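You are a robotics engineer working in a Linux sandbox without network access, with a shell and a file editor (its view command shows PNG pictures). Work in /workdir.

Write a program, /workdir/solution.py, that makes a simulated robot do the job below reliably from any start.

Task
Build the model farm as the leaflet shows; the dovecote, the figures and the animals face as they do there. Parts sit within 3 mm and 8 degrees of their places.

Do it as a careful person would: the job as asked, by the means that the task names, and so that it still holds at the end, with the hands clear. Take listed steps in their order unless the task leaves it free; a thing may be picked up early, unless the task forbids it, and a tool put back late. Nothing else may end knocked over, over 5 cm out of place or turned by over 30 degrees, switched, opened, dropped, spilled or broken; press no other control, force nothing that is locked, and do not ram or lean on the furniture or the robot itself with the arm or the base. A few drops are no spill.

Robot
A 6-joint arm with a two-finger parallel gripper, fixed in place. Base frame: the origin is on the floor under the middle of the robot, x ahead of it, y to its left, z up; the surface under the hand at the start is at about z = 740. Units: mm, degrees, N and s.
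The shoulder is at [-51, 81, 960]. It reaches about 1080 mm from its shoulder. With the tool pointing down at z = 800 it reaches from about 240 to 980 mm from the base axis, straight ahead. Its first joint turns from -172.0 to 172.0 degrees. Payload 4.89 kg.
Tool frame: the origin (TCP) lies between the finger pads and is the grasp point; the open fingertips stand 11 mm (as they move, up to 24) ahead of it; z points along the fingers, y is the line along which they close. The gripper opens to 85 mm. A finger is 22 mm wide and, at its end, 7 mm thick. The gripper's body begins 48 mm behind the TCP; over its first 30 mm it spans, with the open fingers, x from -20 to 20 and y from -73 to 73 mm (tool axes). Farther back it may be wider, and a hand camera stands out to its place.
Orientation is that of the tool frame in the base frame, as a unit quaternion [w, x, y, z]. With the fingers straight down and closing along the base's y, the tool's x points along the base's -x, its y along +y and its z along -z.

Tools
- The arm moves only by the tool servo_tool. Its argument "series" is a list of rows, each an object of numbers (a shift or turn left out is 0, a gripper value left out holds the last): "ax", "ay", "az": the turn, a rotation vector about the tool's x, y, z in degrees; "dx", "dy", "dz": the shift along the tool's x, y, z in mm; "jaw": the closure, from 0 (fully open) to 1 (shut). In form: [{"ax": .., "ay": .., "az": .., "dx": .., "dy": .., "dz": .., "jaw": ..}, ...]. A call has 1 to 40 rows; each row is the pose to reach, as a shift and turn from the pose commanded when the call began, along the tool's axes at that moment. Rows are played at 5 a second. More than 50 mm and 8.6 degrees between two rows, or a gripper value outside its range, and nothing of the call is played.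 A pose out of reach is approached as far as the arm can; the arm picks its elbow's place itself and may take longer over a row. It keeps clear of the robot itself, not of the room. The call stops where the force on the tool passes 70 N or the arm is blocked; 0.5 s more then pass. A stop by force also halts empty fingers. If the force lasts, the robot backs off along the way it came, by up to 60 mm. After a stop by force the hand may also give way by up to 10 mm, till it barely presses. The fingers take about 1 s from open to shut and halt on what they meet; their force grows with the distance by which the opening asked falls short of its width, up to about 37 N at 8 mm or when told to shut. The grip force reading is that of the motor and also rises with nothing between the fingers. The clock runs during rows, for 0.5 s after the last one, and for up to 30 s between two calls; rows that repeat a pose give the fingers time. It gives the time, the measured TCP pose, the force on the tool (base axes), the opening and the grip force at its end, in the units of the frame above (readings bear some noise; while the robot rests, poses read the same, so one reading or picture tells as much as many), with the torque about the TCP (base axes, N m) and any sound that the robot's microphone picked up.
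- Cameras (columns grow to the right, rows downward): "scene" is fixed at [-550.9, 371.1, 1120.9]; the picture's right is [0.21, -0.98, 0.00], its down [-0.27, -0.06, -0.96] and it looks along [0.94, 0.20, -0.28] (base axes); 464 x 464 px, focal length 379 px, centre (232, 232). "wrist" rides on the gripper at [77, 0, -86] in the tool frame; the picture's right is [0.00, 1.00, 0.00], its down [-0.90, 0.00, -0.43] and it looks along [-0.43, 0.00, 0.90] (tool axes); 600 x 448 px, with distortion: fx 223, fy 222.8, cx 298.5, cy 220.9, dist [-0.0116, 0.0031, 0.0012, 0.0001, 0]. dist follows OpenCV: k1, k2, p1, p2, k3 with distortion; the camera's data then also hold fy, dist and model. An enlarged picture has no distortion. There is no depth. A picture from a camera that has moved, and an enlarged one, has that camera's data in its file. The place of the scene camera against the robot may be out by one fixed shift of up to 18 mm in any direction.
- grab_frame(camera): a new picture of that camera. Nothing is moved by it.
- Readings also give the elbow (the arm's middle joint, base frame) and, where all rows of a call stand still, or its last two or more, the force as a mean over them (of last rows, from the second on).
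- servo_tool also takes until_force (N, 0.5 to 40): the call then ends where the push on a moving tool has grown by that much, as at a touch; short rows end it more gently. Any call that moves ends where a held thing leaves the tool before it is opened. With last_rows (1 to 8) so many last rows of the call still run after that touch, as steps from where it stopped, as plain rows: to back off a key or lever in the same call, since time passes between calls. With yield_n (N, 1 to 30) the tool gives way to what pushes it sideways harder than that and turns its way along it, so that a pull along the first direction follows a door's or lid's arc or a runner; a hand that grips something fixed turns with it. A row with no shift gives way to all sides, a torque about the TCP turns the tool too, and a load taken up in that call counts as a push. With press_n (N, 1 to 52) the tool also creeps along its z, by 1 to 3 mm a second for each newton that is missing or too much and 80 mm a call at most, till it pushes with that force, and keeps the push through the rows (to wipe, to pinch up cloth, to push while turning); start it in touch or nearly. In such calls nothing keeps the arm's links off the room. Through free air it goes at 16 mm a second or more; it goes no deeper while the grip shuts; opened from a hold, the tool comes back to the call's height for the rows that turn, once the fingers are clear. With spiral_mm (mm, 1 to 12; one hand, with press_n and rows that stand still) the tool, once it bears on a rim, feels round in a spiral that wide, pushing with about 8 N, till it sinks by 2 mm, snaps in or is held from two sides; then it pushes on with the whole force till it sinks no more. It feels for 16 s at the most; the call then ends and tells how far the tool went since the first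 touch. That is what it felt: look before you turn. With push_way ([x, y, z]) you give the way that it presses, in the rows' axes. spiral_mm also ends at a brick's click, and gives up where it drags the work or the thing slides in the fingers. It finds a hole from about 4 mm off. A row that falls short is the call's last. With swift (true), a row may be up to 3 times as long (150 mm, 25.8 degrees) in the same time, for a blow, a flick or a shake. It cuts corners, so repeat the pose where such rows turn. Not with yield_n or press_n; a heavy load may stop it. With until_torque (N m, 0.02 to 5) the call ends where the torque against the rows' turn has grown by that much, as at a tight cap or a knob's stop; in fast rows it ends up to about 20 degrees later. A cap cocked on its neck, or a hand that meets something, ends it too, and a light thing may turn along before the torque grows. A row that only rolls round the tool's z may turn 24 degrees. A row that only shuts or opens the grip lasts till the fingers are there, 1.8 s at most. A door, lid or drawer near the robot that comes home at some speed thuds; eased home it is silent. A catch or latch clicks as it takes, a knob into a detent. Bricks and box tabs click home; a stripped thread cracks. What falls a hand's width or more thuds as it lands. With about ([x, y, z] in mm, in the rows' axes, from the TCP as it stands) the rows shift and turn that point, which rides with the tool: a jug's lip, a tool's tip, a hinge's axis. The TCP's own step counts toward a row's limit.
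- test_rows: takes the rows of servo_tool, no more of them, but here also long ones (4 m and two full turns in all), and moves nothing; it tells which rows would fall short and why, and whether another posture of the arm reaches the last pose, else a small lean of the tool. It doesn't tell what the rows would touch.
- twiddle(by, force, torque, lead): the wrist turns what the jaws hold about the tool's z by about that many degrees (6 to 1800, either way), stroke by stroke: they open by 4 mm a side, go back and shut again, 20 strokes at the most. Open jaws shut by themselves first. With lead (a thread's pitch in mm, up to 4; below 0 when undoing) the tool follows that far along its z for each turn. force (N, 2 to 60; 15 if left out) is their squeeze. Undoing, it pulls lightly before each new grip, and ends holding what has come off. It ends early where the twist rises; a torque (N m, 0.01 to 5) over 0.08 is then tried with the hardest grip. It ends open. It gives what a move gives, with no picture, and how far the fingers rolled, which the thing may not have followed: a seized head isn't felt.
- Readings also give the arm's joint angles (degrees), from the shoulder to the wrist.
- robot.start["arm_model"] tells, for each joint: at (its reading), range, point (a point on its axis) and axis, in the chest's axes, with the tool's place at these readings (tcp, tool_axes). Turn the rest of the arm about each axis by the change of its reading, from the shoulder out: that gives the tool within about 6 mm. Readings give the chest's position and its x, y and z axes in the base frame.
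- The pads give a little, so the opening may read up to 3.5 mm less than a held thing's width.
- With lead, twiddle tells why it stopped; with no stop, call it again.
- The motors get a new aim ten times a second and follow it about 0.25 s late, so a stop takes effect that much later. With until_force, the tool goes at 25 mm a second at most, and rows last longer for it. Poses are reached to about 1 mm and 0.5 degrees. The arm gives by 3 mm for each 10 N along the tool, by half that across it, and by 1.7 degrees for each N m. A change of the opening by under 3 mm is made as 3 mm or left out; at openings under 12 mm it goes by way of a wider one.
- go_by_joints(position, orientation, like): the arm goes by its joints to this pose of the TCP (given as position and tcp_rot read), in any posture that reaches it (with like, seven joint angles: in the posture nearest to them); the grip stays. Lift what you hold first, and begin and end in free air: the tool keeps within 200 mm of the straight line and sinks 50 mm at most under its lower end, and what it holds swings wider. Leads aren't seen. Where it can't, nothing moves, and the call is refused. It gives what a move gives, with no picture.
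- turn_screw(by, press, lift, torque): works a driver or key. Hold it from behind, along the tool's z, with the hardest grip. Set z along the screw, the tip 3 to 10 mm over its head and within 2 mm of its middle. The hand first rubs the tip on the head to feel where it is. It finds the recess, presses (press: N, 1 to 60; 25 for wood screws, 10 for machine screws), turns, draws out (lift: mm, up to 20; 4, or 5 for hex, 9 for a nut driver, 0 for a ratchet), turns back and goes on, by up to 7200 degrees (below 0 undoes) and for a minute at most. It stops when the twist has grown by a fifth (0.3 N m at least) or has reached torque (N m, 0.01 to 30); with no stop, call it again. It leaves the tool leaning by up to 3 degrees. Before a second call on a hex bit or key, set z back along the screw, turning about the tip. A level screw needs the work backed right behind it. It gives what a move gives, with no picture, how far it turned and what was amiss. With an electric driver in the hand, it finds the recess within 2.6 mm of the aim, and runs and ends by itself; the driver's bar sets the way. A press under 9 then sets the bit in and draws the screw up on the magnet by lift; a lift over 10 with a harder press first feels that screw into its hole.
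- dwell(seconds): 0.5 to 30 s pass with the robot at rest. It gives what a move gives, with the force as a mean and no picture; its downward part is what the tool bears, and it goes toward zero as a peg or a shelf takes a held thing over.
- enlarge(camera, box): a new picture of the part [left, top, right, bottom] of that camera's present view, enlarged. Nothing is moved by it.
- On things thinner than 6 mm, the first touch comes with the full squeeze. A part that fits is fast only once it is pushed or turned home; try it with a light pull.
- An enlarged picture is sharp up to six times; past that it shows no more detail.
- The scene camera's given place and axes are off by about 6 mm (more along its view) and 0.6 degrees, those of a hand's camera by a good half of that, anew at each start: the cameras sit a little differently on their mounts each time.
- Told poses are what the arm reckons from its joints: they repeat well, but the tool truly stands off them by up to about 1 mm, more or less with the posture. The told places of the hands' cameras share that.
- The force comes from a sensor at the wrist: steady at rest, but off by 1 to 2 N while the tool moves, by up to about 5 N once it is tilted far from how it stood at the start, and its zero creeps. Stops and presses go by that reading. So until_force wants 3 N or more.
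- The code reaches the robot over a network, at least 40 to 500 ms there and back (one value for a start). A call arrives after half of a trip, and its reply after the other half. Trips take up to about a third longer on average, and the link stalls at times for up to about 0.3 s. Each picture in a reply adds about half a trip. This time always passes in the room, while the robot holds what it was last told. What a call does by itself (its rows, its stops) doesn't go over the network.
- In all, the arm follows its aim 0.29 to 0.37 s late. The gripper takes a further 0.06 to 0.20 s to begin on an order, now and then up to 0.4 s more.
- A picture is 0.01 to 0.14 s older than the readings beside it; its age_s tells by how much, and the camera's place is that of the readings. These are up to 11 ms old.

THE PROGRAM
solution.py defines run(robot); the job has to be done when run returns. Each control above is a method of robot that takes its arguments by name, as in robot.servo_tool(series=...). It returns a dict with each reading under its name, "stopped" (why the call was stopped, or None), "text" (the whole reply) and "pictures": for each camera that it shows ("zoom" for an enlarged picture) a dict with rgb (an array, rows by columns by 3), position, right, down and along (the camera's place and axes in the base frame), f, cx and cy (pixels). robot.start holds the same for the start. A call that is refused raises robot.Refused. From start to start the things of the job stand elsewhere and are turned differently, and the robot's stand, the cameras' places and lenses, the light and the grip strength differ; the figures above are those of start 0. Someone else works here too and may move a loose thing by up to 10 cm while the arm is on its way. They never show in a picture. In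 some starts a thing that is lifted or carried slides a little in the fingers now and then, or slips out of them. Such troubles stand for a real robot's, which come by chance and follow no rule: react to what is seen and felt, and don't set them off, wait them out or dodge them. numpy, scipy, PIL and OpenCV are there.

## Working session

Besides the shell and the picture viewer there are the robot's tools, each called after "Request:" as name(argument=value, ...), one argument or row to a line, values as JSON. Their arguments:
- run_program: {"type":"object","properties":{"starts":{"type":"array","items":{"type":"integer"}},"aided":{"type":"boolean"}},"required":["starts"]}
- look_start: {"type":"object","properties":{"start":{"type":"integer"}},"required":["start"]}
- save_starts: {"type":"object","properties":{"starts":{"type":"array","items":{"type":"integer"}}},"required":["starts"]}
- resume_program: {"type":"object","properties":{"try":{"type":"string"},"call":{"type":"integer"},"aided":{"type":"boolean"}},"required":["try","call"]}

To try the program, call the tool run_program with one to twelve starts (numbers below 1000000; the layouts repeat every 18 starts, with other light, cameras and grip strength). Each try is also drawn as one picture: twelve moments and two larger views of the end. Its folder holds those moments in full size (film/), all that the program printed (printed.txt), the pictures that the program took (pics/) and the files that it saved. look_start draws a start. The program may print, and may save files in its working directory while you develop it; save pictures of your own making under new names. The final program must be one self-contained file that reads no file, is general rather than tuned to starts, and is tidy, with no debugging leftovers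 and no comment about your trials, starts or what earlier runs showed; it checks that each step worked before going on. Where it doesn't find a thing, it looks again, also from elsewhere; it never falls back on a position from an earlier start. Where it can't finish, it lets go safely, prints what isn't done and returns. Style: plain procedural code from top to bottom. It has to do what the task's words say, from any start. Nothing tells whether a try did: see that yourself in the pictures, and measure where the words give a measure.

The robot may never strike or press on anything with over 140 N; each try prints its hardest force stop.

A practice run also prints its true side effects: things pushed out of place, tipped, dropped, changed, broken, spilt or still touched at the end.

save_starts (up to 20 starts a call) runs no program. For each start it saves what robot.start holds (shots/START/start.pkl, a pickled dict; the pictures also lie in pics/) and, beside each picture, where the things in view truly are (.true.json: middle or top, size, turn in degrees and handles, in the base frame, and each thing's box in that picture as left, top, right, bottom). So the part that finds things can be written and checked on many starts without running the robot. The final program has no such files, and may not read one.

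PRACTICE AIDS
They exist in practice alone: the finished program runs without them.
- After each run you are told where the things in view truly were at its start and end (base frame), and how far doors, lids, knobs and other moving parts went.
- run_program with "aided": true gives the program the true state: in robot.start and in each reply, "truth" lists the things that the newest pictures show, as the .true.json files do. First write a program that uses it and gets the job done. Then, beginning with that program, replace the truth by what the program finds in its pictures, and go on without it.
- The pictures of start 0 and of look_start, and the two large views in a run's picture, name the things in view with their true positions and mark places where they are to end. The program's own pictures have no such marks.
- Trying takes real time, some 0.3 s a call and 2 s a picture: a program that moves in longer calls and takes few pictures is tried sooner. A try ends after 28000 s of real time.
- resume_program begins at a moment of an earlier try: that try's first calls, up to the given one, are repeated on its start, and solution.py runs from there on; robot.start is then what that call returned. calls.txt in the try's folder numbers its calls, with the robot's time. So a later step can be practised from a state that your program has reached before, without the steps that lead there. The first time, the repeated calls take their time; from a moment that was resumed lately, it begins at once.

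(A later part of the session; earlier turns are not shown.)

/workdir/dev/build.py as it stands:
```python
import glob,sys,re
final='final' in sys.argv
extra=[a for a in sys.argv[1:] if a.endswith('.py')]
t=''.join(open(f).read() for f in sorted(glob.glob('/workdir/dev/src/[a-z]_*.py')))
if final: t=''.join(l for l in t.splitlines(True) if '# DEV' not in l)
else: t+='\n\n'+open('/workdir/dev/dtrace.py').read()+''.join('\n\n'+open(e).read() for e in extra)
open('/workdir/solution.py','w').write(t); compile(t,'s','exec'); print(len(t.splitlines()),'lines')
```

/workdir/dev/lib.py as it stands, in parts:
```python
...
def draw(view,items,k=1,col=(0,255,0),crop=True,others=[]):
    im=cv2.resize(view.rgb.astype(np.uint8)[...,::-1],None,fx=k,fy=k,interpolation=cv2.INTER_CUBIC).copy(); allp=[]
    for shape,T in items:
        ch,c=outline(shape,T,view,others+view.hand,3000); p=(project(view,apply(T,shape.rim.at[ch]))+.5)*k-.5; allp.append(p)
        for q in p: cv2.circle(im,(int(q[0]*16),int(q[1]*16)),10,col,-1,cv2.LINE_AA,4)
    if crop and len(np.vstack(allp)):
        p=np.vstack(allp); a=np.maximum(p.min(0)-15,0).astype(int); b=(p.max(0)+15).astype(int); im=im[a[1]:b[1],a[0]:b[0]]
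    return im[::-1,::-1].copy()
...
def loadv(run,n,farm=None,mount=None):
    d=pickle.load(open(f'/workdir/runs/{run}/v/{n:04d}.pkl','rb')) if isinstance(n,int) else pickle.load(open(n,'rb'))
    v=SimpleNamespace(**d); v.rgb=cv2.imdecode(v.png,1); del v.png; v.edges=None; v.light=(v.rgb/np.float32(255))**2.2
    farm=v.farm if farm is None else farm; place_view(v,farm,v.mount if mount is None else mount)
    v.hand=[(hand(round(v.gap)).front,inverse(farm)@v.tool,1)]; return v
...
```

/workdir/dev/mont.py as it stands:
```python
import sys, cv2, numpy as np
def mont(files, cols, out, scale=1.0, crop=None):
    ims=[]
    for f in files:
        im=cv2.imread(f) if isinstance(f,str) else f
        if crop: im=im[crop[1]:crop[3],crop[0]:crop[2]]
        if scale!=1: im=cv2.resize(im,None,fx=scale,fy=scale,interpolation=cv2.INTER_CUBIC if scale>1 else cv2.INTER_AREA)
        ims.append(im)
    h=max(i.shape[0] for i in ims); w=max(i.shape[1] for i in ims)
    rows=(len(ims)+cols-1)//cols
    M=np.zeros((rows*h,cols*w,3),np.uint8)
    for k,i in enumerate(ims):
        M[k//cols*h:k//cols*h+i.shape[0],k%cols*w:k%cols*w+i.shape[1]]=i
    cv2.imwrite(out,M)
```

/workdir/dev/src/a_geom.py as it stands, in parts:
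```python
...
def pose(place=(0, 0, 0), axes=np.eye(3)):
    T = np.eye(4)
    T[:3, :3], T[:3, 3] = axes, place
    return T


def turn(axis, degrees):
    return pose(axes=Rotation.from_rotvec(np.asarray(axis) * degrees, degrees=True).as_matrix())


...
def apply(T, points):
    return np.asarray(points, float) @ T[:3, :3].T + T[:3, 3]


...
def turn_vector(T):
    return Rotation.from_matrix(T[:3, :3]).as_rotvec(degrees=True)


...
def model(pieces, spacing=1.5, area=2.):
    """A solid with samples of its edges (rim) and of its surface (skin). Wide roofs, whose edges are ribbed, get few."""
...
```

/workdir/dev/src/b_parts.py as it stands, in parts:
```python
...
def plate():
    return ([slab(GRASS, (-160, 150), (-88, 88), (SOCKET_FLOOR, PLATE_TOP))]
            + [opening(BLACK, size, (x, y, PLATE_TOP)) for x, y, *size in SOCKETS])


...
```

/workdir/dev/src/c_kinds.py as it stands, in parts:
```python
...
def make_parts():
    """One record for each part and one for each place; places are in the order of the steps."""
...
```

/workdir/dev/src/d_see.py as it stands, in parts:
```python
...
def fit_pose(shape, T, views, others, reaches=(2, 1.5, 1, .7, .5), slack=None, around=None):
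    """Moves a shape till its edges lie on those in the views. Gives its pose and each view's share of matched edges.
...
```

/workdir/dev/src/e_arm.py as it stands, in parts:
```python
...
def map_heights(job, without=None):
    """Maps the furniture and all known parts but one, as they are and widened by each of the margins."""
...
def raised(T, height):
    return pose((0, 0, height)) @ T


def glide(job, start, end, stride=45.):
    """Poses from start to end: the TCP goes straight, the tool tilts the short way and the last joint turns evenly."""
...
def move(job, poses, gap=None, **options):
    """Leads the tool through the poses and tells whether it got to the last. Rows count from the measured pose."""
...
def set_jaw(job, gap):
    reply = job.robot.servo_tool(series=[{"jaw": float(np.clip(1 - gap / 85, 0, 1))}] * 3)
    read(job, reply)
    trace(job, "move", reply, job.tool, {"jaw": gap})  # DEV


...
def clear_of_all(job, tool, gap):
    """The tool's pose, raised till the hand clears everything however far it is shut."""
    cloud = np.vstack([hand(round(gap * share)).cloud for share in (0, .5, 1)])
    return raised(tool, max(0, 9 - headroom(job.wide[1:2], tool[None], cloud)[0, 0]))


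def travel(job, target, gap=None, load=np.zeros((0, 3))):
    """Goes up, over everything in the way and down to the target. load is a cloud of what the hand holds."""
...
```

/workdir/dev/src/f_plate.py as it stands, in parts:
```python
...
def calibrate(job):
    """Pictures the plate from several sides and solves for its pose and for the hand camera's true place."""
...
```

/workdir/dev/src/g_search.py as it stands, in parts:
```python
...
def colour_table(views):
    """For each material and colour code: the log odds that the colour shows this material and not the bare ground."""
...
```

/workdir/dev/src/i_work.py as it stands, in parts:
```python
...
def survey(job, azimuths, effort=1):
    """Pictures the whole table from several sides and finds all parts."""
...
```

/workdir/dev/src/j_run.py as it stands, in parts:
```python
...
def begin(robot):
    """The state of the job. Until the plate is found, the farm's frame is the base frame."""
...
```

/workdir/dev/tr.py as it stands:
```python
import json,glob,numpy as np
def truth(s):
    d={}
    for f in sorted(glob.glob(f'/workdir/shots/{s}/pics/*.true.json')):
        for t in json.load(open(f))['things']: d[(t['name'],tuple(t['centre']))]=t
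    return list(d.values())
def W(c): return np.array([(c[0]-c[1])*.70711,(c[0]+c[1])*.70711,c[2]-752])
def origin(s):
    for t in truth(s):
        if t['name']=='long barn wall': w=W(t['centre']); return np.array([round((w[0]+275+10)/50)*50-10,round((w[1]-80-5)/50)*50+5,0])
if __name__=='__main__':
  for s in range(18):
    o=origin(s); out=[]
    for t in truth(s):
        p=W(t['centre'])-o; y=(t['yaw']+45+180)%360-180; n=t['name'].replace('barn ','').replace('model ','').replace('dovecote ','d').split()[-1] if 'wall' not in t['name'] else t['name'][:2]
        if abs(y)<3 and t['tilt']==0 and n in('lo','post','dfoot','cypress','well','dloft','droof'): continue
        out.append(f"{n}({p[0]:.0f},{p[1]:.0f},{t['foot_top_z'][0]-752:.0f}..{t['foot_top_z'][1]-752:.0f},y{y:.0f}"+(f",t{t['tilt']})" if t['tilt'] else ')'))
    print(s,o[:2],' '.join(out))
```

```bash
cd /workdir/runs/015_start17; sed -n '/PLAN donkey/,$p' trace.txt | grep -E "snap|down|spiral|PLAN|there|choose" | cut -c1-200 | head -40; grep -E "choose donkey" trace.txt | cut -c1-300; cd ../015_start5;  sed -n '/PLAN/,$p' trace.txt | grep -E "down|spiral |PLAN|there|choose|gripped|miss" | cut -c1-160 | head -70
```

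```text
[277s real 355 cpu 33] PLAN donkey True 4.9 17 16 [ 0.57 -4.01 51.78] y [-0.   -0.97 -0.26] z [ 0.    0.26 -0.97] from [  35.92 -168.77    1.45] to [-75.  25.  10.]
  snap 145
[286s real 362 cpu 33] there donkey [0.98] [-0.06  0.66 -0.  ] [-0.01  0.02  0.18]
  snap 152
  snap 154
  snap 156
[312s real 401 cpu 34] down donkey 8.52
  mv t=329.8 at [-73.3   17.98  69.45] err [ 1.41 -2.83 -0.6 ] [ 0.22 -1.49  0.72] F [-1.52 -2.43  7.64] gap 16.7 29.8 {'press_n': 8, 'spiral_mm': 2.5, 'push_way': [0.0042, 0.2704, 0.9627]}  ['the too
[330s real 440 cpu 34] spiral donkey 7.95
  snap 161
  snap 163
[337s real 453 cpu 34] down donkey 8.71
  mv t=349.5 at [-72.88  13.17  64.15] err [ 1.4  -8.35 -6.1 ] [ 1.29 -0.42  0.77] F [-0.88 -2.01  7.31] gap 16.7 29.7 {'press_n': 8, 'spiral_mm': 2.5, 'push_way': [0.0089, 0.2829, 0.9591]} stopped in
[350s real 475 cpu 34] spiral donkey 2.72
  snap 168
  snap 170
[356s real 486 cpu 34] down donkey 8.5
  mv t=368.5 at [-75.14  14.17  64.15] err [-0.36 -7.42 -5.8 ] [0.65 0.39 0.25] F [ 1.06 -1.59  7.24] gap 16.7 29.5 {'press_n': 8, 'spiral_mm': 2.5, 'push_way': [-0.0024, 0.2795, 0.9602]} stopped in r
[368s real 517 cpu 34] spiral donkey 2.76
  snap 174
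  snap 176
[376s real 532 cpu 34] down donkey 9.56
  mv t=387.0 at [-74.01  14.45  67.25] err [ 0.41 -7.78 -3.8 ] [0.46 0.19 0.02] F [-0.46 -1.8   7.3 ] gap 16.7 30.1 {'press_n': 8, 'spiral_mm': 2.5, 'push_way': [-0.0041, 0.269, 0.9631]}  ['the tool w
[387s real 558 cpu 34] spiral donkey 5.8
  snap 181
  snap 183
[394s real 577 cpu 34] down donkey 9.04
  mv t=411.6 at [-76.63  16.93  68.25] err [-2.06 -5.16 -2.3 ] [ 0.07 -0.48  1.99] F [-0.48 -2.27  7.55] gap 16.7 30.0 {'press_n': 8, 'spiral_mm': 2.5, 'push_way': [-0.0046, 0.2879, 0.9576]}  ['the to
[412s real 621 cpu 34] spiral donkey 6.75
  snap 190
[417s real 631 cpu 35] there donkey [0.67] [ 0.43  0.25 -0.03] [0.01 0.01 0.3 ]
[417s real 632 cpu 35] PLAN donkey True 4.92 17 16 [ 0.57 -4.01 51.78] y [-0.   -0.97 -0.26] z [ 0.    0.26 -0.97] from [-76.34  22.71  19.61] to [-75.  25.  10.]
  snap 192
[420s real 635 cpu 35] there donkey [0.58] [ 0.24  0.19 -0.  ] [ 0.   -0.    0.19]
  snap 199
  snap 201
  snap 203
  snap 205
[443s real 662 cpu 36] choose short wall 1.08 [-135.   40.   10.] t0 y-1; 1.08 [-135.   40.   10.] t0 y-1;
[443s real 662 cpu 36] choose donkey 0.40 [-77.  23.  20.] t1 y-1; 0.35 [-75.  25.  10.] t0 y-0;
[91s real 109 cpu 11] choose donkey 0.01 [-220.   10.   -0.] t0 y-0; -0.01 [-220.   10.    0.] t0 y-180;
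[91s real 119 cpu 19] choose donkey 1.04 [  36. -169.    1.] t0 y134; 0.85 [  34. -170.    1.] t3 y136; 0.40 [-377. -214.   36.] t16 y172; 0.40 [377. 125.  54.] t139 y-168; 0.34 [-94. 106.  77.] t160 y6;
[443s real 662 cpu 36] choose donkey 0.40 [-77.  23.  20.] t1 y-1; 0.35 [-75.  25.  10.] t0 y-0;
[443s real 663 cpu 37] choose donkey 1.01 [-76.  35.  29.] t90 y-1; 0.80 [-77.  33.  32.] t93 y1; 0.46 [-89.  21.  25.] t9 y161; 0.46 [-88.  34.  20.] t3 y-12; 0.41 [-82.  23.  33.] t33 y-157;
[105s real 135 cpu 27] PLAN long wall True 0.74 12 16 [ 0.   0.  41.3] y [-0. -1. -0.] z [ 0.  0. -1.] from [-275.13   80.16    0.72] to [-75.  70.  10.]
[129s real 148 cpu 27] there long wall [0.95] [-0.08 -0.46 -0.  ] [ 0.01 -0.    0.04]
[138s real 154 cpu 27] gripped long wall True 12 12.1
[146s real 165 cpu 28] miss 1.31 [-0.17  1.03 13.12] [ 0.42 -0.02  0.25]
[148s real 168 cpu 28] miss 0.81 [ 0.14 -0.3  13.34] [-0.46  0.23 -0.45]
[155s real 176 cpu 28] down long wall 0.63
[160s real 182 cpu 28] there long wall [0.98] [-0.1  -0.25  0.22] [0.09 0.09 0.27]
[160s real 184 cpu 30] PLAN short wall True 1.63 13 16 [ 0.    4.   49.29] y [1. 0. 0.] z [ 0. -0. -1.] from [-417.65   -3.84    0.01] to [-134.   39.   10.]
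[167s real 190 cpu 30] there short wall [0.98] [0.32 0.34 0.  ] [-0.    0.   -0.03]
[176s real 196 cpu 30] gripped short wall True 13 12.1
[186s real 211 cpu 30] miss 0.44 [ 0.32  0.22 13.55] [ 0.36 -0.01 -0.35]
[188s real 216 cpu 30] miss 1.12 [-0.99 -0.27 12.55] [0.37 0.36 0.37]
[193s real 223 cpu 30] down short wall 8.34
[196s real 228 cpu 30] spiral short wall -0.13
[201s real 235 cpu 30] there short wall [0.99] [0.06 0.32 0.17] [-0.07 -0.    0.8 ]
[201s real 235 cpu 30] PLAN short wall True 1.81 13 16 [ 0.    0.   65.29] y [-1. -0. -0.] z [ 0. -0. -1.] from [-390.09   80.33    0.41] to [-16.  39.  10.]
[206s real 239 cpu 31] there short wall [1.] [0.12 0.18 0.  ] [-0.    0.   -0.05]
[214s real 248 cpu 31] gripped short wall True 13 12.1
[224s real 264 cpu 31] miss 0.76 [-0.71 -0.21 12.73] [0.12 0.05 0.14]
[226s real 268 cpu 31] miss 0.43 [ 0.35  0.17 12.84] [-0.02  0.08 -0.25]
[234s real 283 cpu 31] down short wall 0.54
[238s real 291 cpu 31] there short wall [0.99] [0.1  0.07 0.15] [-0.05  0.    0.72]
[238s real 293 cpu 32] PLAN post True 1.17 14 16 [ 0.   -4.   39.29] y [-1. -0. -0.] z [ 0. -0. -1.] from [-275.13   10.21    0.38] to [-134.   -3.   10.]
[245s real 300 cpu 33] there post [0.98] [-0.07 -0.14  0.  ] [ 0.01 -0.    0.6 ]
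[254s real 309 cpu 33] gripped post True 14 13.9
[265s real 327 cpu 33] miss 1.95 [ 0.19 -1.92 12.6 ] [-1.21 -0.29 -0.22]
[267s real 331 cpu 33] miss 1.84 [ 0.69 -1.81 12.57] [-1.63 -0.39 -0.26]
[272s real 338 cpu 33] down post 9.44
[278s real 350 cpu 33] spiral post -0.14
[283s real 356 cpu 33] there post [1.] [-0.49  0.34  0.11] [-0.07  0.05 -0.02]
[283s real 356 cpu 33] PLAN post True 1.17 14 16 [ 0.   -4.   39.29] y [-1. -0. -0.] z [ 0. -0. -1.] from [-325.03   10.3     0.27] to [-16.  -3.  10.]
[288s real 362 cpu 33] there post [1.] [-0.07 -0.47  0.  ] [ 0.01 -0.    0.73]
[297s real 370 cpu 33] gripped post True 14 13.9
[308s real 386 cpu 33] miss 0.69 [ 0.05 -0.68 13.18] [ 0.19 -0.34 -0.05]
[310s real 389 cpu 33] miss 0.45 [-0.44  0.02 13.17] [-0.11 -0.07 -0.08]
[317s real 400 cpu 33] down post 0.38
[322s real 405 cpu 34] there post [1.] [-0.11 -0.23 -0.  ] [ 0.01  0.02 -0.03]
[322s real 408 cpu 36] PLAN donkey True 4.92 17 16 [ 0.57 -4.01 51.78] y [-0.   -0.97 -0.26] z [ 0.    0.26 -0.97] from [-212.24  -78.99    0.01] to [-75.  25. 
[332s real 417 cpu 36] there donkey [1.] [-0.2  -0.54  0.  ] [0.01 0.01 0.16]
[340s real 424 cpu 36] gripped donkey True 17 17.2
[350s real 440 cpu 37] miss 1.32 [-0.61 -0.98 12.86] [-1.27  0.52 -0.79]
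[352s real 444 cpu 37] miss 1.46 [-1.25 -1.23 12.45] [-0.81  0.82 -0.54]
[357s real 451 cpu 37] down donkey 8.6
[370s real 479 cpu 37] spiral donkey 4.29
[372s real 484 cpu 37] miss 6.6 [-2.22 -6.38 10.21] [0.07 0.14 0.53]
[374s real 487 cpu 37] miss 1.73 [ 1.68 -0.68 13.51] [ 0.14 -1.28 -0.23]
[380s real 494 cpu 37] down donkey 7.3
[397s real 537 cpu 37] spiral donkey 5.69
[399s real 543 cpu 37] miss 4.62 [-3.88 -3.22  8.45] [0.3  0.03 3.31]
[401s real 549 cpu 37] miss 0.46 [-0.43 -0.09 13.84] [-0.15 -0.01 -0.14]
[406s real 556 cpu 37] down donkey 8.94
[419s real 589 cpu 37] spiral donkey 5.65
[420s real 594 cpu 37] miss 5.8 [-3.11 -5.68 12.6 ] [-0.84  0.89  0.31]
[422s real 598 cpu 37] miss 0.51 [ 0.04  0.5  13.08] [ 0.34 -0.02 -0.02]
[428s real 606 cpu 37] down donkey 8.98
[441s real 636 cpu 37] spiral donkey 6.16
[443s real 641 cpu 37] miss 4.78 [-4.47 -3.86 12.43] [-0.51  1.53  1.84]
[445s real 646 cpu 37] miss 0.87 [ 0.07  0.8  13.14] [0.44 0.29 0.17]
[450s real 653 cpu 37] down donkey 8.6
[468s real 699 cpu 37] spiral donkey 7.93
[474s real 712 cpu 38] there donkey [0.36] [0.17 0.43 0.01] [ 0.06 -0.01  0.24]
[488s real 733 cpu 39] choose long wall 0.26 [-74.  71.  10.] t0 y-0; 0.22 [-74.  69.  10.] t0 y1;
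[488s real 733 cpu 39] choose short wall 0.58 [-17.  41.  10.] t0 y1; 0.53 [-17.  40.  10.] t0 y0;
[488s real 733 cpu 39] choose short wall 0.53 [-17.  40.  10.] t0 y0; 0.45 [-134.   39.   10.] t0 y1;
[488s real 733 cpu 39] choose donkey 0.22 [-75.  25.  10.] t0 y-1; 0.14 [-73.  25.  19.] t0 y-0;
[488s real 733 cpu 39] choose post 0.40 [-135.   -3.   10.] t0 y-0; 0.39 [-134.   -4.   10.] t0 y-0;
[488s real 733 cpu 39] choose post 0.39 [-134.   -4.   10.] t0 y-0; 0.24 [-16.  -2.  10.] t0 y1;
[488s real 735 cpu 40] choose long wall 0.56 [-78.  75.  94.] t178 y-180; 0.45 [-30. 178. 239.] t106 y90; 0.43 [-73.  79.  23.] t3 y179; 0.43 [-40. 163. 188.] t
[488s real 736 cpu 41] choose short wall 0.67 [-137.   43.   19.] t1 y180; 0.64 [-18.  42.  95.] t180 y0; 0.62 [-132.   41.   96.] t175 y179; 0.61 [-18.  42.  2
[488s real 737 cpu 42] choose short wall 0.63 [-19.  42.  96.] t179 y0; 0.60 [-132.   45.   98.] t174 y178; 0.59 [-20.  42.  95.] t176 y1; 0.57 [-133.   47.   9
```

```bash
cd /workdir/dev; cat > show.py <<'E'
from lib import *
run=sys.argv[1]; ims=[]
for n in sys.argv[2:]:
    v=loadv(run,int(n)); im=v.rgb[::-1,::-1,::-1].copy(); cv2.putText(im,n,(5,20),0,.7,(0,255,255),2); ims.append(im)
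mont(ims,min(3,len(ims)),'m1.png')
E
python show.py 015_start17 145 152 156 161 168 190
```

```text
(no output)
```

View /workdir/dev/m1.png

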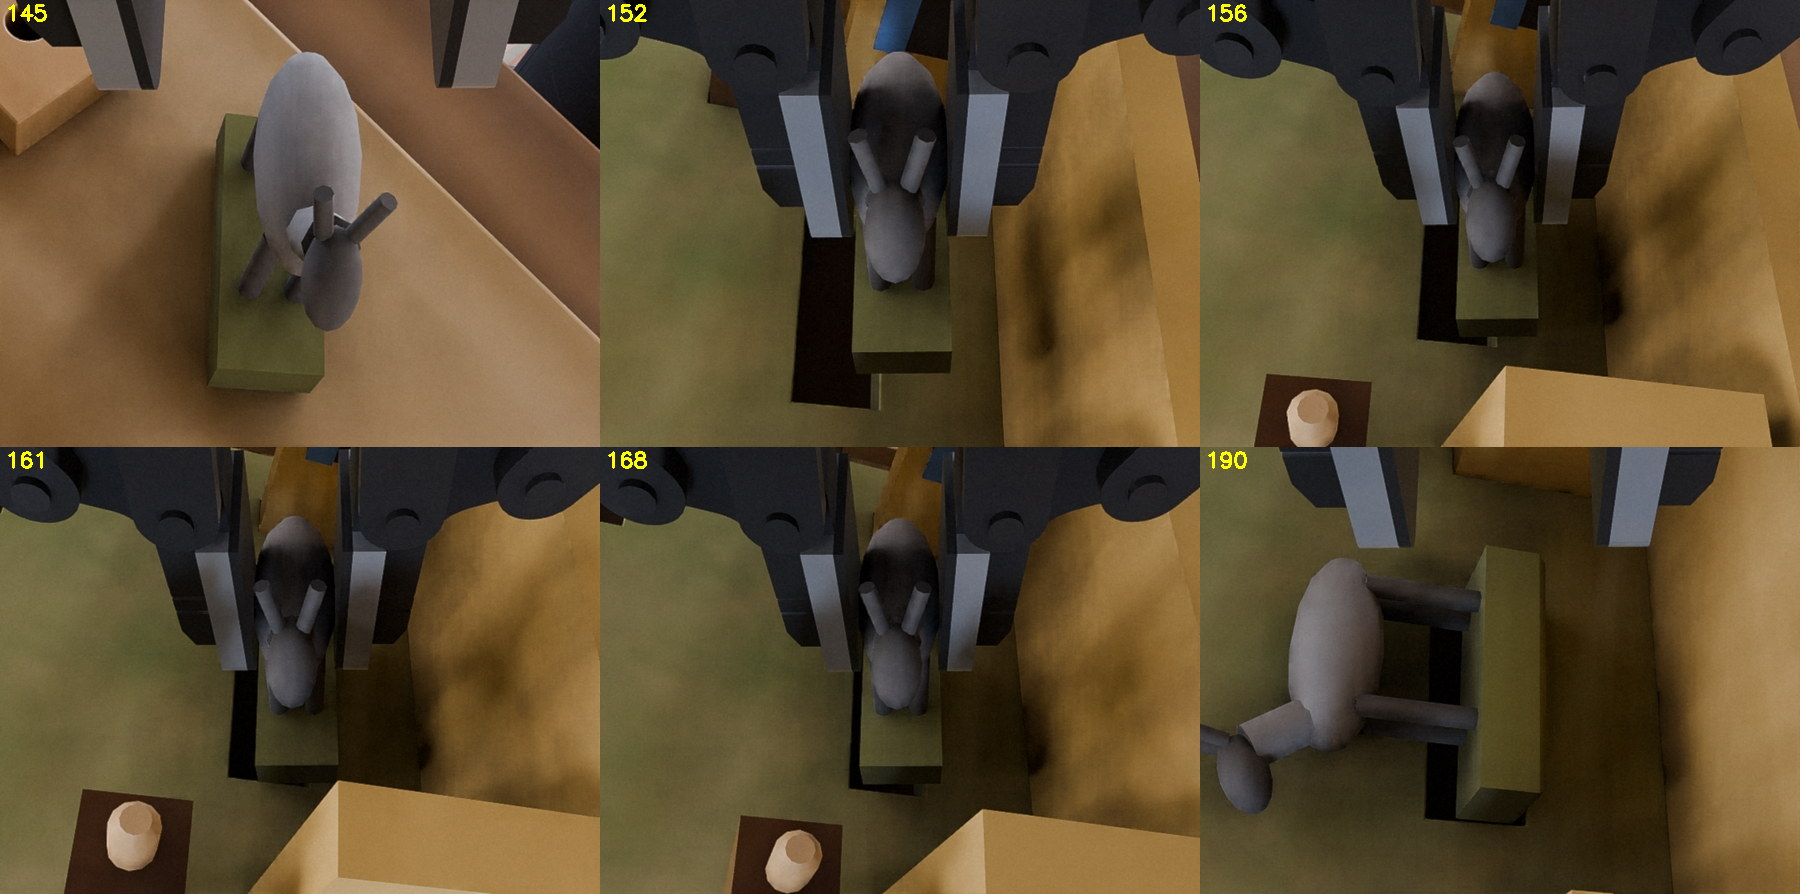

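```bash
cd /workdir/dev; python -c "
import tr
for t in tr.truth(2): print(t['name'],t['size'],[k for k in t if k not in ('name','size','centre','yaw','tilt','foot_top_z','box')])
"
cat > x_probe.py <<'E'
def run(robot):
    job = begin(robot); calibrate(job); job.colours = colour_table(job.plate_views)
    survey(job, (-140, -40))
    f = open("probe.txt", "w")
    P = {donkey: [(90, 0, -10, (52, 47, 43, 36, 22)), (90, 0, 30, (57, 53, 49, 44, 36)), (90, 0, 5, (53, 49)), (0, 0, 0, (53, 49, 44))],
         sheep: [(90, 0, -8, (42, 39, 35, 28, 17)), (90, 0, 24, (43, 39, 34, 28)), (0, 0, 0, (40, 35))],
         shepherd: [(0, 0, 0, (66, 60, 54, 48, 42, 30, 16)), (90, 0, 0, (66, 60, 54, 48, 42, 30, 16)), (45, 0, 0, (60, 48, 30))],
         hen_keeper: [(0, 0, 0, (66, 60, 48, 30)), (90, 0, 0, (66, 60, 48, 30)), (45, 0, 0, (60, 48, 30))],
         cypress: [(90, 0, 0, (105, 95, 85, 75, 65, 55, 46)), (45, 0, 0, (85, 65, 46))],
         finial: [(0, 0, 0, (38, 33, 29, 24, 18)), (45, 0, 0, (18,))]}
    for build, sets in P.items():
        part = [p for p in job.parts if p.kind.build is build][-1]
        for a, _, lane, tips in sets:
            y = apply(turn(Z, a), X); x = np.cross(y, -Z)
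            axes = np.c_[x, y, -Z]
            if (part.pose[:3, :3] @ x) @ (-Y - .1 * X) < 0: axes = axes * (-1, -1, 1)
            gap = 66 if (build in (donkey, sheep) and a == 0) else 38
            first = True
            for zt in tips:
                at = np.array([lane, 0, zt + 23.5]) + (X * (5 if build is donkey else 3) if gap > 50 else 0)
                tool = part.pose @ pose(at, axes)
                if first:
                    map_heights(job); travel(job, clear_of_all(job, tool, gap), gap); first = False
                ok = move(job, glide(job, job.tool, tool, 5) + [tool] * 2, until_force=5)
                set_jaw(job, 0)
                print(build.__name__, "axis", a, "lane", lane, "tip", zt, ok, "width", job.gap, job.force, file=f, flush=True)
                set_jaw(job, gap)
            move(job, glide(job, job.tool, raised(job.tool, 70), 15))
E
python build.py x_probe.py
```

```text
long barn wall [130.0, 12.0, 75.0] []
short barn wall [12.0, 38.0, 75.0] []
short barn wall [12.0, 38.0, 75.0] []
barn post [14.0, 14.0, 73.0] []
barn post [14.0, 14.0, 73.0] []
clay donkey [53.0, 18.0, 56.0] []
barn beam [140.0, 18.0, 12.0] []
barn roof [150.0, 106.0, 54.0] []
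dovecote foot [48.0, 48.0, 60.0] []
dovecote loft [48.0, 48.0, 50.0] []
dovecote roof [56.0, 56.0, 47.0] []
brass finial [14.0, 14.0, 42.0] []
model cypress [25.0, 25.0, 110.0] []
model cypress [25.0, 25.0, 110.0] []
model well [38.0, 38.0, 32.0] []
well canopy [40.0, 22.0, 57.0] []
1655 lines
```

Request:
run_program(
  starts=[2],
)

```text
start 2: the program ran to its end; ended at 543 s after 289 calls; force stops 0; side effects: none; picture: runs/016_start2/film.png
truly, at the start (base frame, mm): long barn wall middle [424.0, 615.0, 789.0], turned -45.0 degrees; short barn wall middle [327.0, 546.0, 789.0], turned 63.0 degrees; short barn wall middle [290.0, 644.0, 789.0], turned -45.0 degrees; barn post middle [339.0, 601.0, 788.0], turned -45.0 degrees; barn post middle [375.0, 566.0, 788.0], turned -45.0 degrees; clay donkey middle [415.0, 525.0, 780.0], turned -45.0 degrees; barn beam middle [381.0, 239.0, 756.0], turned -30.0 degrees; barn roof middle [262.0, 495.0, 779.0], turned -45.0 degrees; dovecote foot middle [764.0, 255.0, 782.0], turned -45.0 degrees; dovecote loft middle [597.0, 117.0, 777.0], turned -45.0 degrees; dovecote roof middle [654.0, 53.0, 775.0], turned -45.0 degrees; brass finial middle [510.0, 212.0, 773.0], turned 131.0 degrees; model cypress middle [884.0, 156.0, 807.0], turned -45.0 degrees; model cypress middle [834.0, 106.0, 807.0], turned -45.0 degrees; model well middle [820.0, 198.0, 768.0], turned -45.0 degrees; well canopy middle [748.0, 32.0, 764.0], turned 33.0 degrees
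truly, at the end (base frame, mm): long barn wall middle [424.0, 615.0, 789.0], turned -45.0 degrees; short barn wall middle [327.0, 546.0, 789.0], turned 63.0 degrees; short barn wall middle [290.0, 644.0, 789.0], turned -45.0 degrees; barn post middle [339.0, 601.0, 788.0], turned -45.0 degrees; barn post middle [375.0, 566.0, 788.0], turned -45.0 degrees; clay donkey middle [421.0, 520.0, 785.0], turned -45.0 degrees; barn beam middle [380.0, 238.0, 755.0], turned -31.0 degrees; barn roof middle [262.0, 495.0, 779.0], turned -45.0 degrees; dovecote foot middle [764.0, 255.0, 782.0], turned -45.0 degrees; dovecote loft middle [597.0, 117.0, 777.0], turned -45.0 degrees; dovecote roof middle [654.0, 53.0, 775.0], turned -45.0 degrees; brass finial middle [510.0, 212.0, 773.0], turned 136.0 degrees; model cypress middle [883.0, 157.0, 807.0], turned -44.0 degrees; model cypress middle [834.0, 106.0, 807.0], turned -45.0 degrees; model well middle [820.0, 198.0, 768.0], turned -45.0 degrees; well canopy middle [746.0, 30.0, 763.0], turned 34.0 degrees
```

```bash
cat /workdir/runs/016_start2/probe.txt | sed 's/True //; s/\[.*//' | paste - - | column -t -s$'\t'
```

```text
bash: column: command not found
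```

```bash
cat /workdir/runs/016_start2/probe.txt | sed 's/True //; s/\[.*//' | paste - - - 
```

```text
donkey axis 90 lane -10 tip 52 width 0.0 	donkey axis 90 lane -10 tip 47 width 16.8 	donkey axis 90 lane -10 tip 43 width 17.2 
donkey axis 90 lane -10 tip 36 width 16.8 	donkey axis 90 lane -10 tip 22 width 16.8 	donkey axis 90 lane 30 tip 57 width 0.0 
donkey axis 90 lane 30 tip 53 width 16.8 	donkey axis 90 lane 30 tip 49 width 17.2 	donkey axis 90 lane 30 tip 44 width 17.2 
donkey axis 90 lane 30 tip 36 width 16.8 	donkey axis 90 lane 5 tip 53 width 16.8 	donkey axis 90 lane 5 tip 49 width 16.8 
donkey axis 0 lane 0 tip 53 width 0.0 	donkey axis 0 lane 0 tip 49 False width 32.4 	donkey axis 0 lane 0 tip 44 False width 48.4 
sheep axis 90 lane -8 tip 42 width 0.0 	sheep axis 90 lane -8 tip 39 width 0.0 	sheep axis 90 lane -8 tip 35 width 17.2 
sheep axis 90 lane -8 tip 28 width 16.8 	sheep axis 90 lane -8 tip 17 width 17.2 	sheep axis 90 lane 24 tip 43 width 0.0 
sheep axis 90 lane 24 tip 39 width 16.8 	sheep axis 90 lane 24 tip 34 width 16.8 	sheep axis 90 lane 24 tip 28 width 17.2 
sheep axis 0 lane 0 tip 40 width 0.0 	sheep axis 0 lane 0 tip 35 width 33.6 	shepherd axis 0 lane 0 tip 66 width 14.0 
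shepherd axis 0 lane 0 tip 60 width 14.0 	shepherd axis 0 lane 0 tip 54 width 14.0 	shepherd axis 0 lane 0 tip 48 width 14.0 
shepherd axis 0 lane 0 tip 42 width 19.2 	shepherd axis 0 lane 0 tip 30 width 19.6 	shepherd axis 0 lane 0 tip 16 False width 20.4 
shepherd axis 90 lane 0 tip 66 width 0.0 	shepherd axis 90 lane 0 tip 60 width 14.0 	shepherd axis 90 lane 0 tip 54 width 14.0 
shepherd axis 90 lane 0 tip 48 width 14.0 	shepherd axis 90 lane 0 tip 42 width 18.4 	shepherd axis 90 lane 0 tip 30 width 18.8 
shepherd axis 90 lane 0 tip 16 width 19.6 	shepherd axis 45 lane 0 tip 60 width 14.0 	shepherd axis 45 lane 0 tip 48 width 14.0 
shepherd axis 45 lane 0 tip 30 width 19.6 	hen_keeper axis 0 lane 0 tip 66 width 0.0 	hen_keeper axis 0 lane 0 tip 60 width 14.0 
hen_keeper axis 0 lane 0 tip 48 width 14.0 	hen_keeper axis 0 lane 0 tip 30 width 19.6 	hen_keeper axis 90 lane 0 tip 66 width 14.0 
hen_keeper axis 90 lane 0 tip 60 width 14.0 	hen_keeper axis 90 lane 0 tip 48 width 14.0 	hen_keeper axis 90 lane 0 tip 30 width 18.8 
hen_keeper axis 45 lane 0 tip 60 width 14.0 	hen_keeper axis 45 lane 0 tip 48 width 14.0 	hen_keeper axis 45 lane 0 tip 30 width 19.6 
cypress axis 90 lane 0 tip 105 width 4.4 	cypress axis 90 lane 0 tip 95 width 9.2 	cypress axis 90 lane 0 tip 85 width 15.2 
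cypress axis 90 lane 0 tip 75 width 18.4 	cypress axis 90 lane 0 tip 65 width 20.8 	cypress axis 90 lane 0 tip 55 width 23.2 
cypress axis 90 lane 0 tip 46 width 24.8 	cypress axis 45 lane 0 tip 85 width 14.4 	cypress axis 45 lane 0 tip 65 width 20.0 
cypress axis 45 lane 0 tip 46 width 24.0 	finial axis 0 lane 0 tip 38 width 1.6 	finial axis 0 lane 0 tip 33 width 3.2 
finial axis 0 lane 0 tip 29 width 3.6 	finial axis 0 lane 0 tip 24 width 3.6 	finial axis 0 lane 0 tip 18 width 14.0 
finial axis 45 lane 0 tip 18 width 13.6 		
```

```bash
cd /workdir/runs/015_start5; awk '/^\[474s/,/choose long wall/' trace.txt | cut -c1-260 | head -40
```

```text
[474s real 712 cpu 38] there donkey [0.36] [0.17 0.43 0.01] [ 0.06 -0.01  0.24]
  mv t=477.9 at [-274.28  -21.14  216.28] err [-0.14 -0.36  0.43] [ 0.04  0.15 -0.11] F [ 0.06 -0.26  0.23] gap 22.8 0.1   
  snap 197
  mv t=481.9 at [128.79   5.98 218.98] err [ 0.02  0.85 -0.4 ] [ 0.06  0.26 -0.09] F [ 0.89 -0.    1.23] gap 22.8 0.1   
  snap 199
  mv t=485.0 at [-34.27 178.07 256.38] err [ 0.3  -0.53  0.06] [-0.11 -0.45  0.08] F [0.45 0.18 1.74] gap 22.8 0.1   
  snap 201
  mv t=488.4 at [  -6.32 -150.97  213.18] err [0.55 0.42 0.86] [-0.05  0.42  0.  ] F [0.18 0.13 0.24] gap 22.8 0.0   
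  snap 203
[488s real 733 cpu 38] review long wall 0.19 2.15
[488s real 733 cpu 38] review short wall 0.39 1.24
[488s real 733 cpu 38] review short wall 0.3 1.34
[488s real 733 cpu 38] review post 0.36 1.13
[488s real 733 cpu 38] review post 0.32 0.51
[488s real 733 cpu 38] review beam 0.71 0.68
[488s real 733 cpu 39] choose long wall 0.26 [-74.  71.  10.] t0 y-0; 0.22 [-74.  69.  10.] t0 y1;
```

```bash
cd /workdir/dev; cat > t2.py <<'E'
from lib import *
parts,places=make_parts(); ims=[]
for n in (197,199,201,203):
    v=loadv('015_start5',n); ims.append(draw(v,[(p.kind.shape,p.pose) for p in places[:5]]+[(places[0].seat,np.eye(4))],1.5,crop=False))
mont(ims,2,'m1.png')
E
python t2.py
```

```text
(no output)
```

View /workdir/dev/m1.png

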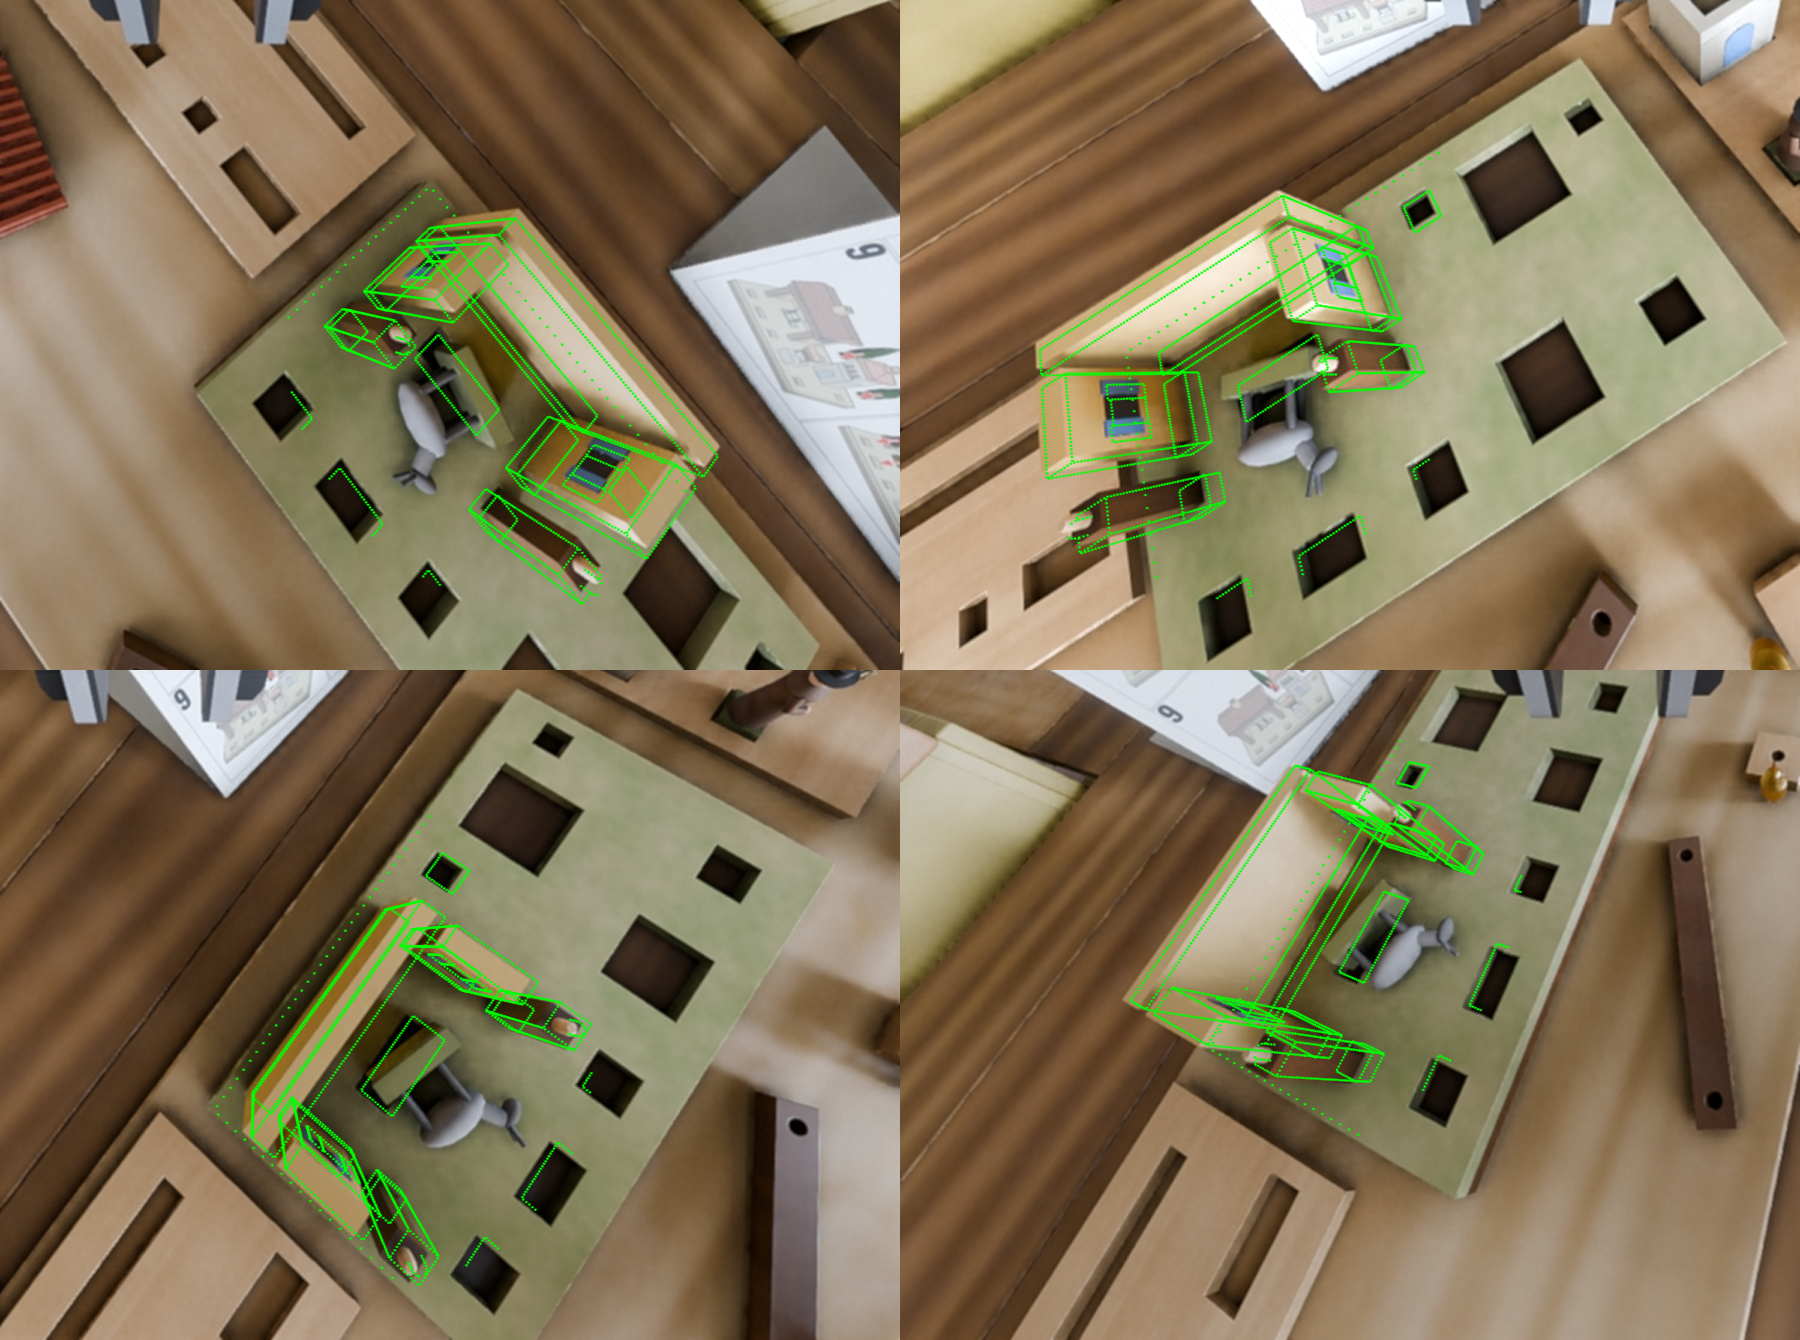

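```bash
cd /workdir/runs/015_start5; grep -E " seat |review long|choose long" trace.txt | cut -c1-110 | tail -42; cd /workdir/dev;  cat > t2.py <<'E'
from lib import *
import glob
lawn=model(plate(),area=1e4)
for f in sorted(glob.glob('/workdir/runs/015_start5/v/*.pkl'))[40:]:
    v=loadv('015_start5',f)
    if v.eye[2]<240 or int(f[-8:-4])%3: continue
    T,sh=fit_pose(lawn,np.eye(4),[v],[],(7,5,3,2,1),(5,5,.1,.01,.01,2))
    if sh[0]>.5: print(f[-8:-4],T[:3,3],turn_vector(T)[2].round(2),sh)
E
python t2.py
```

```text
[148s real 168 cpu 28] seat [1.] [-0.24 -0.43 -0.02] [ 0.   -0.   -0.01]
[186s real 211 cpu 30] seat [1.] [0.08 0.16 0.  ] [-0. -0.  0.]
[188s real 216 cpu 30] seat [1.] [-0.03  0.24  0.  ] [-0. -0.  0.]
[224s real 264 cpu 31] seat [0.92] [0.03 0.14 0.  ] [ 0.   -0.    0.01]
[226s real 268 cpu 31] seat [0.9] [ 0.05  0.03 -0.01] [0.   0.   0.01]
[265s real 327 cpu 33] seat [1.] [0.11 0.25 0.01] [ 0.   -0.    0.01]
[267s real 331 cpu 33] seat [1.] [0.13 0.12 0.  ] [ 0. -0.  0.]
[308s real 386 cpu 33] seat [0.93] [-0.12  0.19  0.  ] [-0.  0.  0.]
[310s real 389 cpu 33] seat [0.89] [-0.11  0.06 -0.01] [-0.   -0.    0.01]
[350s real 440 cpu 37] seat [0.91] [-0.16  0.01  0.  ] [-0. -0.  0.]
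[352s real 444 cpu 37] seat [0.91] [-0.07  0.03  0.  ] [-0. -0.  0.]
[372s real 484 cpu 37] seat [0.68] [-0.19  0.02  0.  ] [-0. -0. -0.]
[374s real 487 cpu 37] seat [nan] [-0.19  0.69  0.01] [-0. -0.  0.]
[399s real 543 cpu 37] seat [0.81] [-0.36  0.68  0.01] [-0. -0.  0.]
[401s real 549 cpu 37] seat [0.13] [-0.37  0.67  0.01] [-0. -0.  0.]
[420s real 594 cpu 37] seat [0.27] [-0.36  0.68  0.01] [-0. -0.  0.]
[422s real 598 cpu 37] seat [0.32] [-0.37  0.69  0.01] [-0. -0.  0.]
[443s real 641 cpu 37] seat [0.17] [-0.36  0.72  0.01] [-0. -0.  0.]
[445s real 646 cpu 37] seat [0.25] [-0.33  0.72  0.01] [-0. -0.  0.]
[488s real 733 cpu 38] review long wall 0.19 2.15
[488s real 733 cpu 39] choose long wall 0.26 [-74.  71.  10.] t0 y-0; 0.22 [-74.  69.  10.] t0 y1;
[488s real 735 cpu 40] choose long wall 0.56 [-78.  75.  94.] t178 y-180; 0.45 [-30. 178. 239.] t106 y90; 0.43
[526s real 783 cpu 47] choose long wall 0.29 [-74.  71.  10.] t0 y-1; 0.25 [-74.  70.  10.] t0 y-0;
[526s real 785 cpu 48] choose long wall 0.56 [-75.  74.  19.] t4 y-2; 0.54 [-83.  73.  21.] t4 y1; 0.54 [-76. 
[613s real 905 cpu 58] choose long wall 0.30 [-75.  71.  10.] t0 y-0; 0.29 [-75.  71.  10.] t1 y-0;
[613s real 908 cpu 61] choose long wall 0.76 [-77.  73.  19.] t2 y180; 0.45 [-127.   49.  151.] t94 y78; 0.35 
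[648s real 954 cpu 64] seat [0.34] [-0.02  0.   -0.  ] [ 0.  0. -0.]
[658s real 972 cpu 64] seat [0.44] [-0.4  0.  -0. ] [ 0.    0.   -0.01]
[660s real 977 cpu 64] seat [0.6] [-1.05  0.   -0.01] [ 0.    0.   -0.02]
[698s real 1032 cpu 65] seat [0.61] [-0.03 -0.1  -0.  ] [-0.  0. -0.]
[700s real 1036 cpu 65] seat [0.61] [-0.01  0.17  0.  ] [ 0. -0.  0.]
[737s real 1094 cpu 65] seat [0.34] [ 0.01 -0.04 -0.  ] [-0. -0.  0.]
[739s real 1098 cpu 65] seat [0.4] [-0.01 -0.03 -0.  ] [-0. -0.  0.]
[774s real 1150 cpu 66] seat [0.17] [-0.    0.01  0.  ] [ 0. -0.  0.]
[806s real 1200 cpu 67] seat [0.51] [-0.01  0.14  0.  ] [-0. -0.  0.]
[808s real 1203 cpu 67] seat [0.41] [0.04 0.16 0.  ] [-0. -0.  0.]
[852s real 1263 cpu 68] review long wall 0.95 1.18
[881s real 1300 cpu 70] review long wall 0.91 1.04
[908s real 1332 cpu 72] review long wall 0.95 1.04
[935s real 1364 cpu 73] review long wall 0.97 1.42
[964s real 1399 cpu 75] review long wall 0.95 1.25
[991s real 1429 cpu 76] review long wall 0.93 1.29
0201 [-1.68  2.95  0.  ] -0.22 [0.84]
0210 [-2.59  2.89  0.  ] -0.31 [0.58]
0216 [-2.21  2.63  0.01] -0.36 [0.7]
0222 [-2.83  2.98  0.  ] -0.27 [0.92]
0228 [-2.44  3.13  0.01] -0.3 [0.68]
0240 [-2.34  2.99  0.  ] -0.23 [0.75]
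0246 [-2.26  2.21  0.  ] -0.06 [0.74]
0258 [-2.8   3.11 -0.  ] -0.33 [0.96]
0363 [-2.37  1.23  0.02] -0.01 [0.67]
0378 [-1.97  1.87  0.  ] 0.08 [0.83]
0387 [-2.59  1.61 -0.01] 0.04 [0.7]
0393 [-2.04  1.96  0.01] 0.01 [0.77]
0402 [-2.36  1.44  0.01] -0.05 [0.66]
0417 [-1.73  1.96  0.01] 0.06 [0.83]
0426 [-2.56  1.74 -0.01] -0.02 [0.7]
0432 [-2.04  1.53  0.01] -0.07 [0.79]
```

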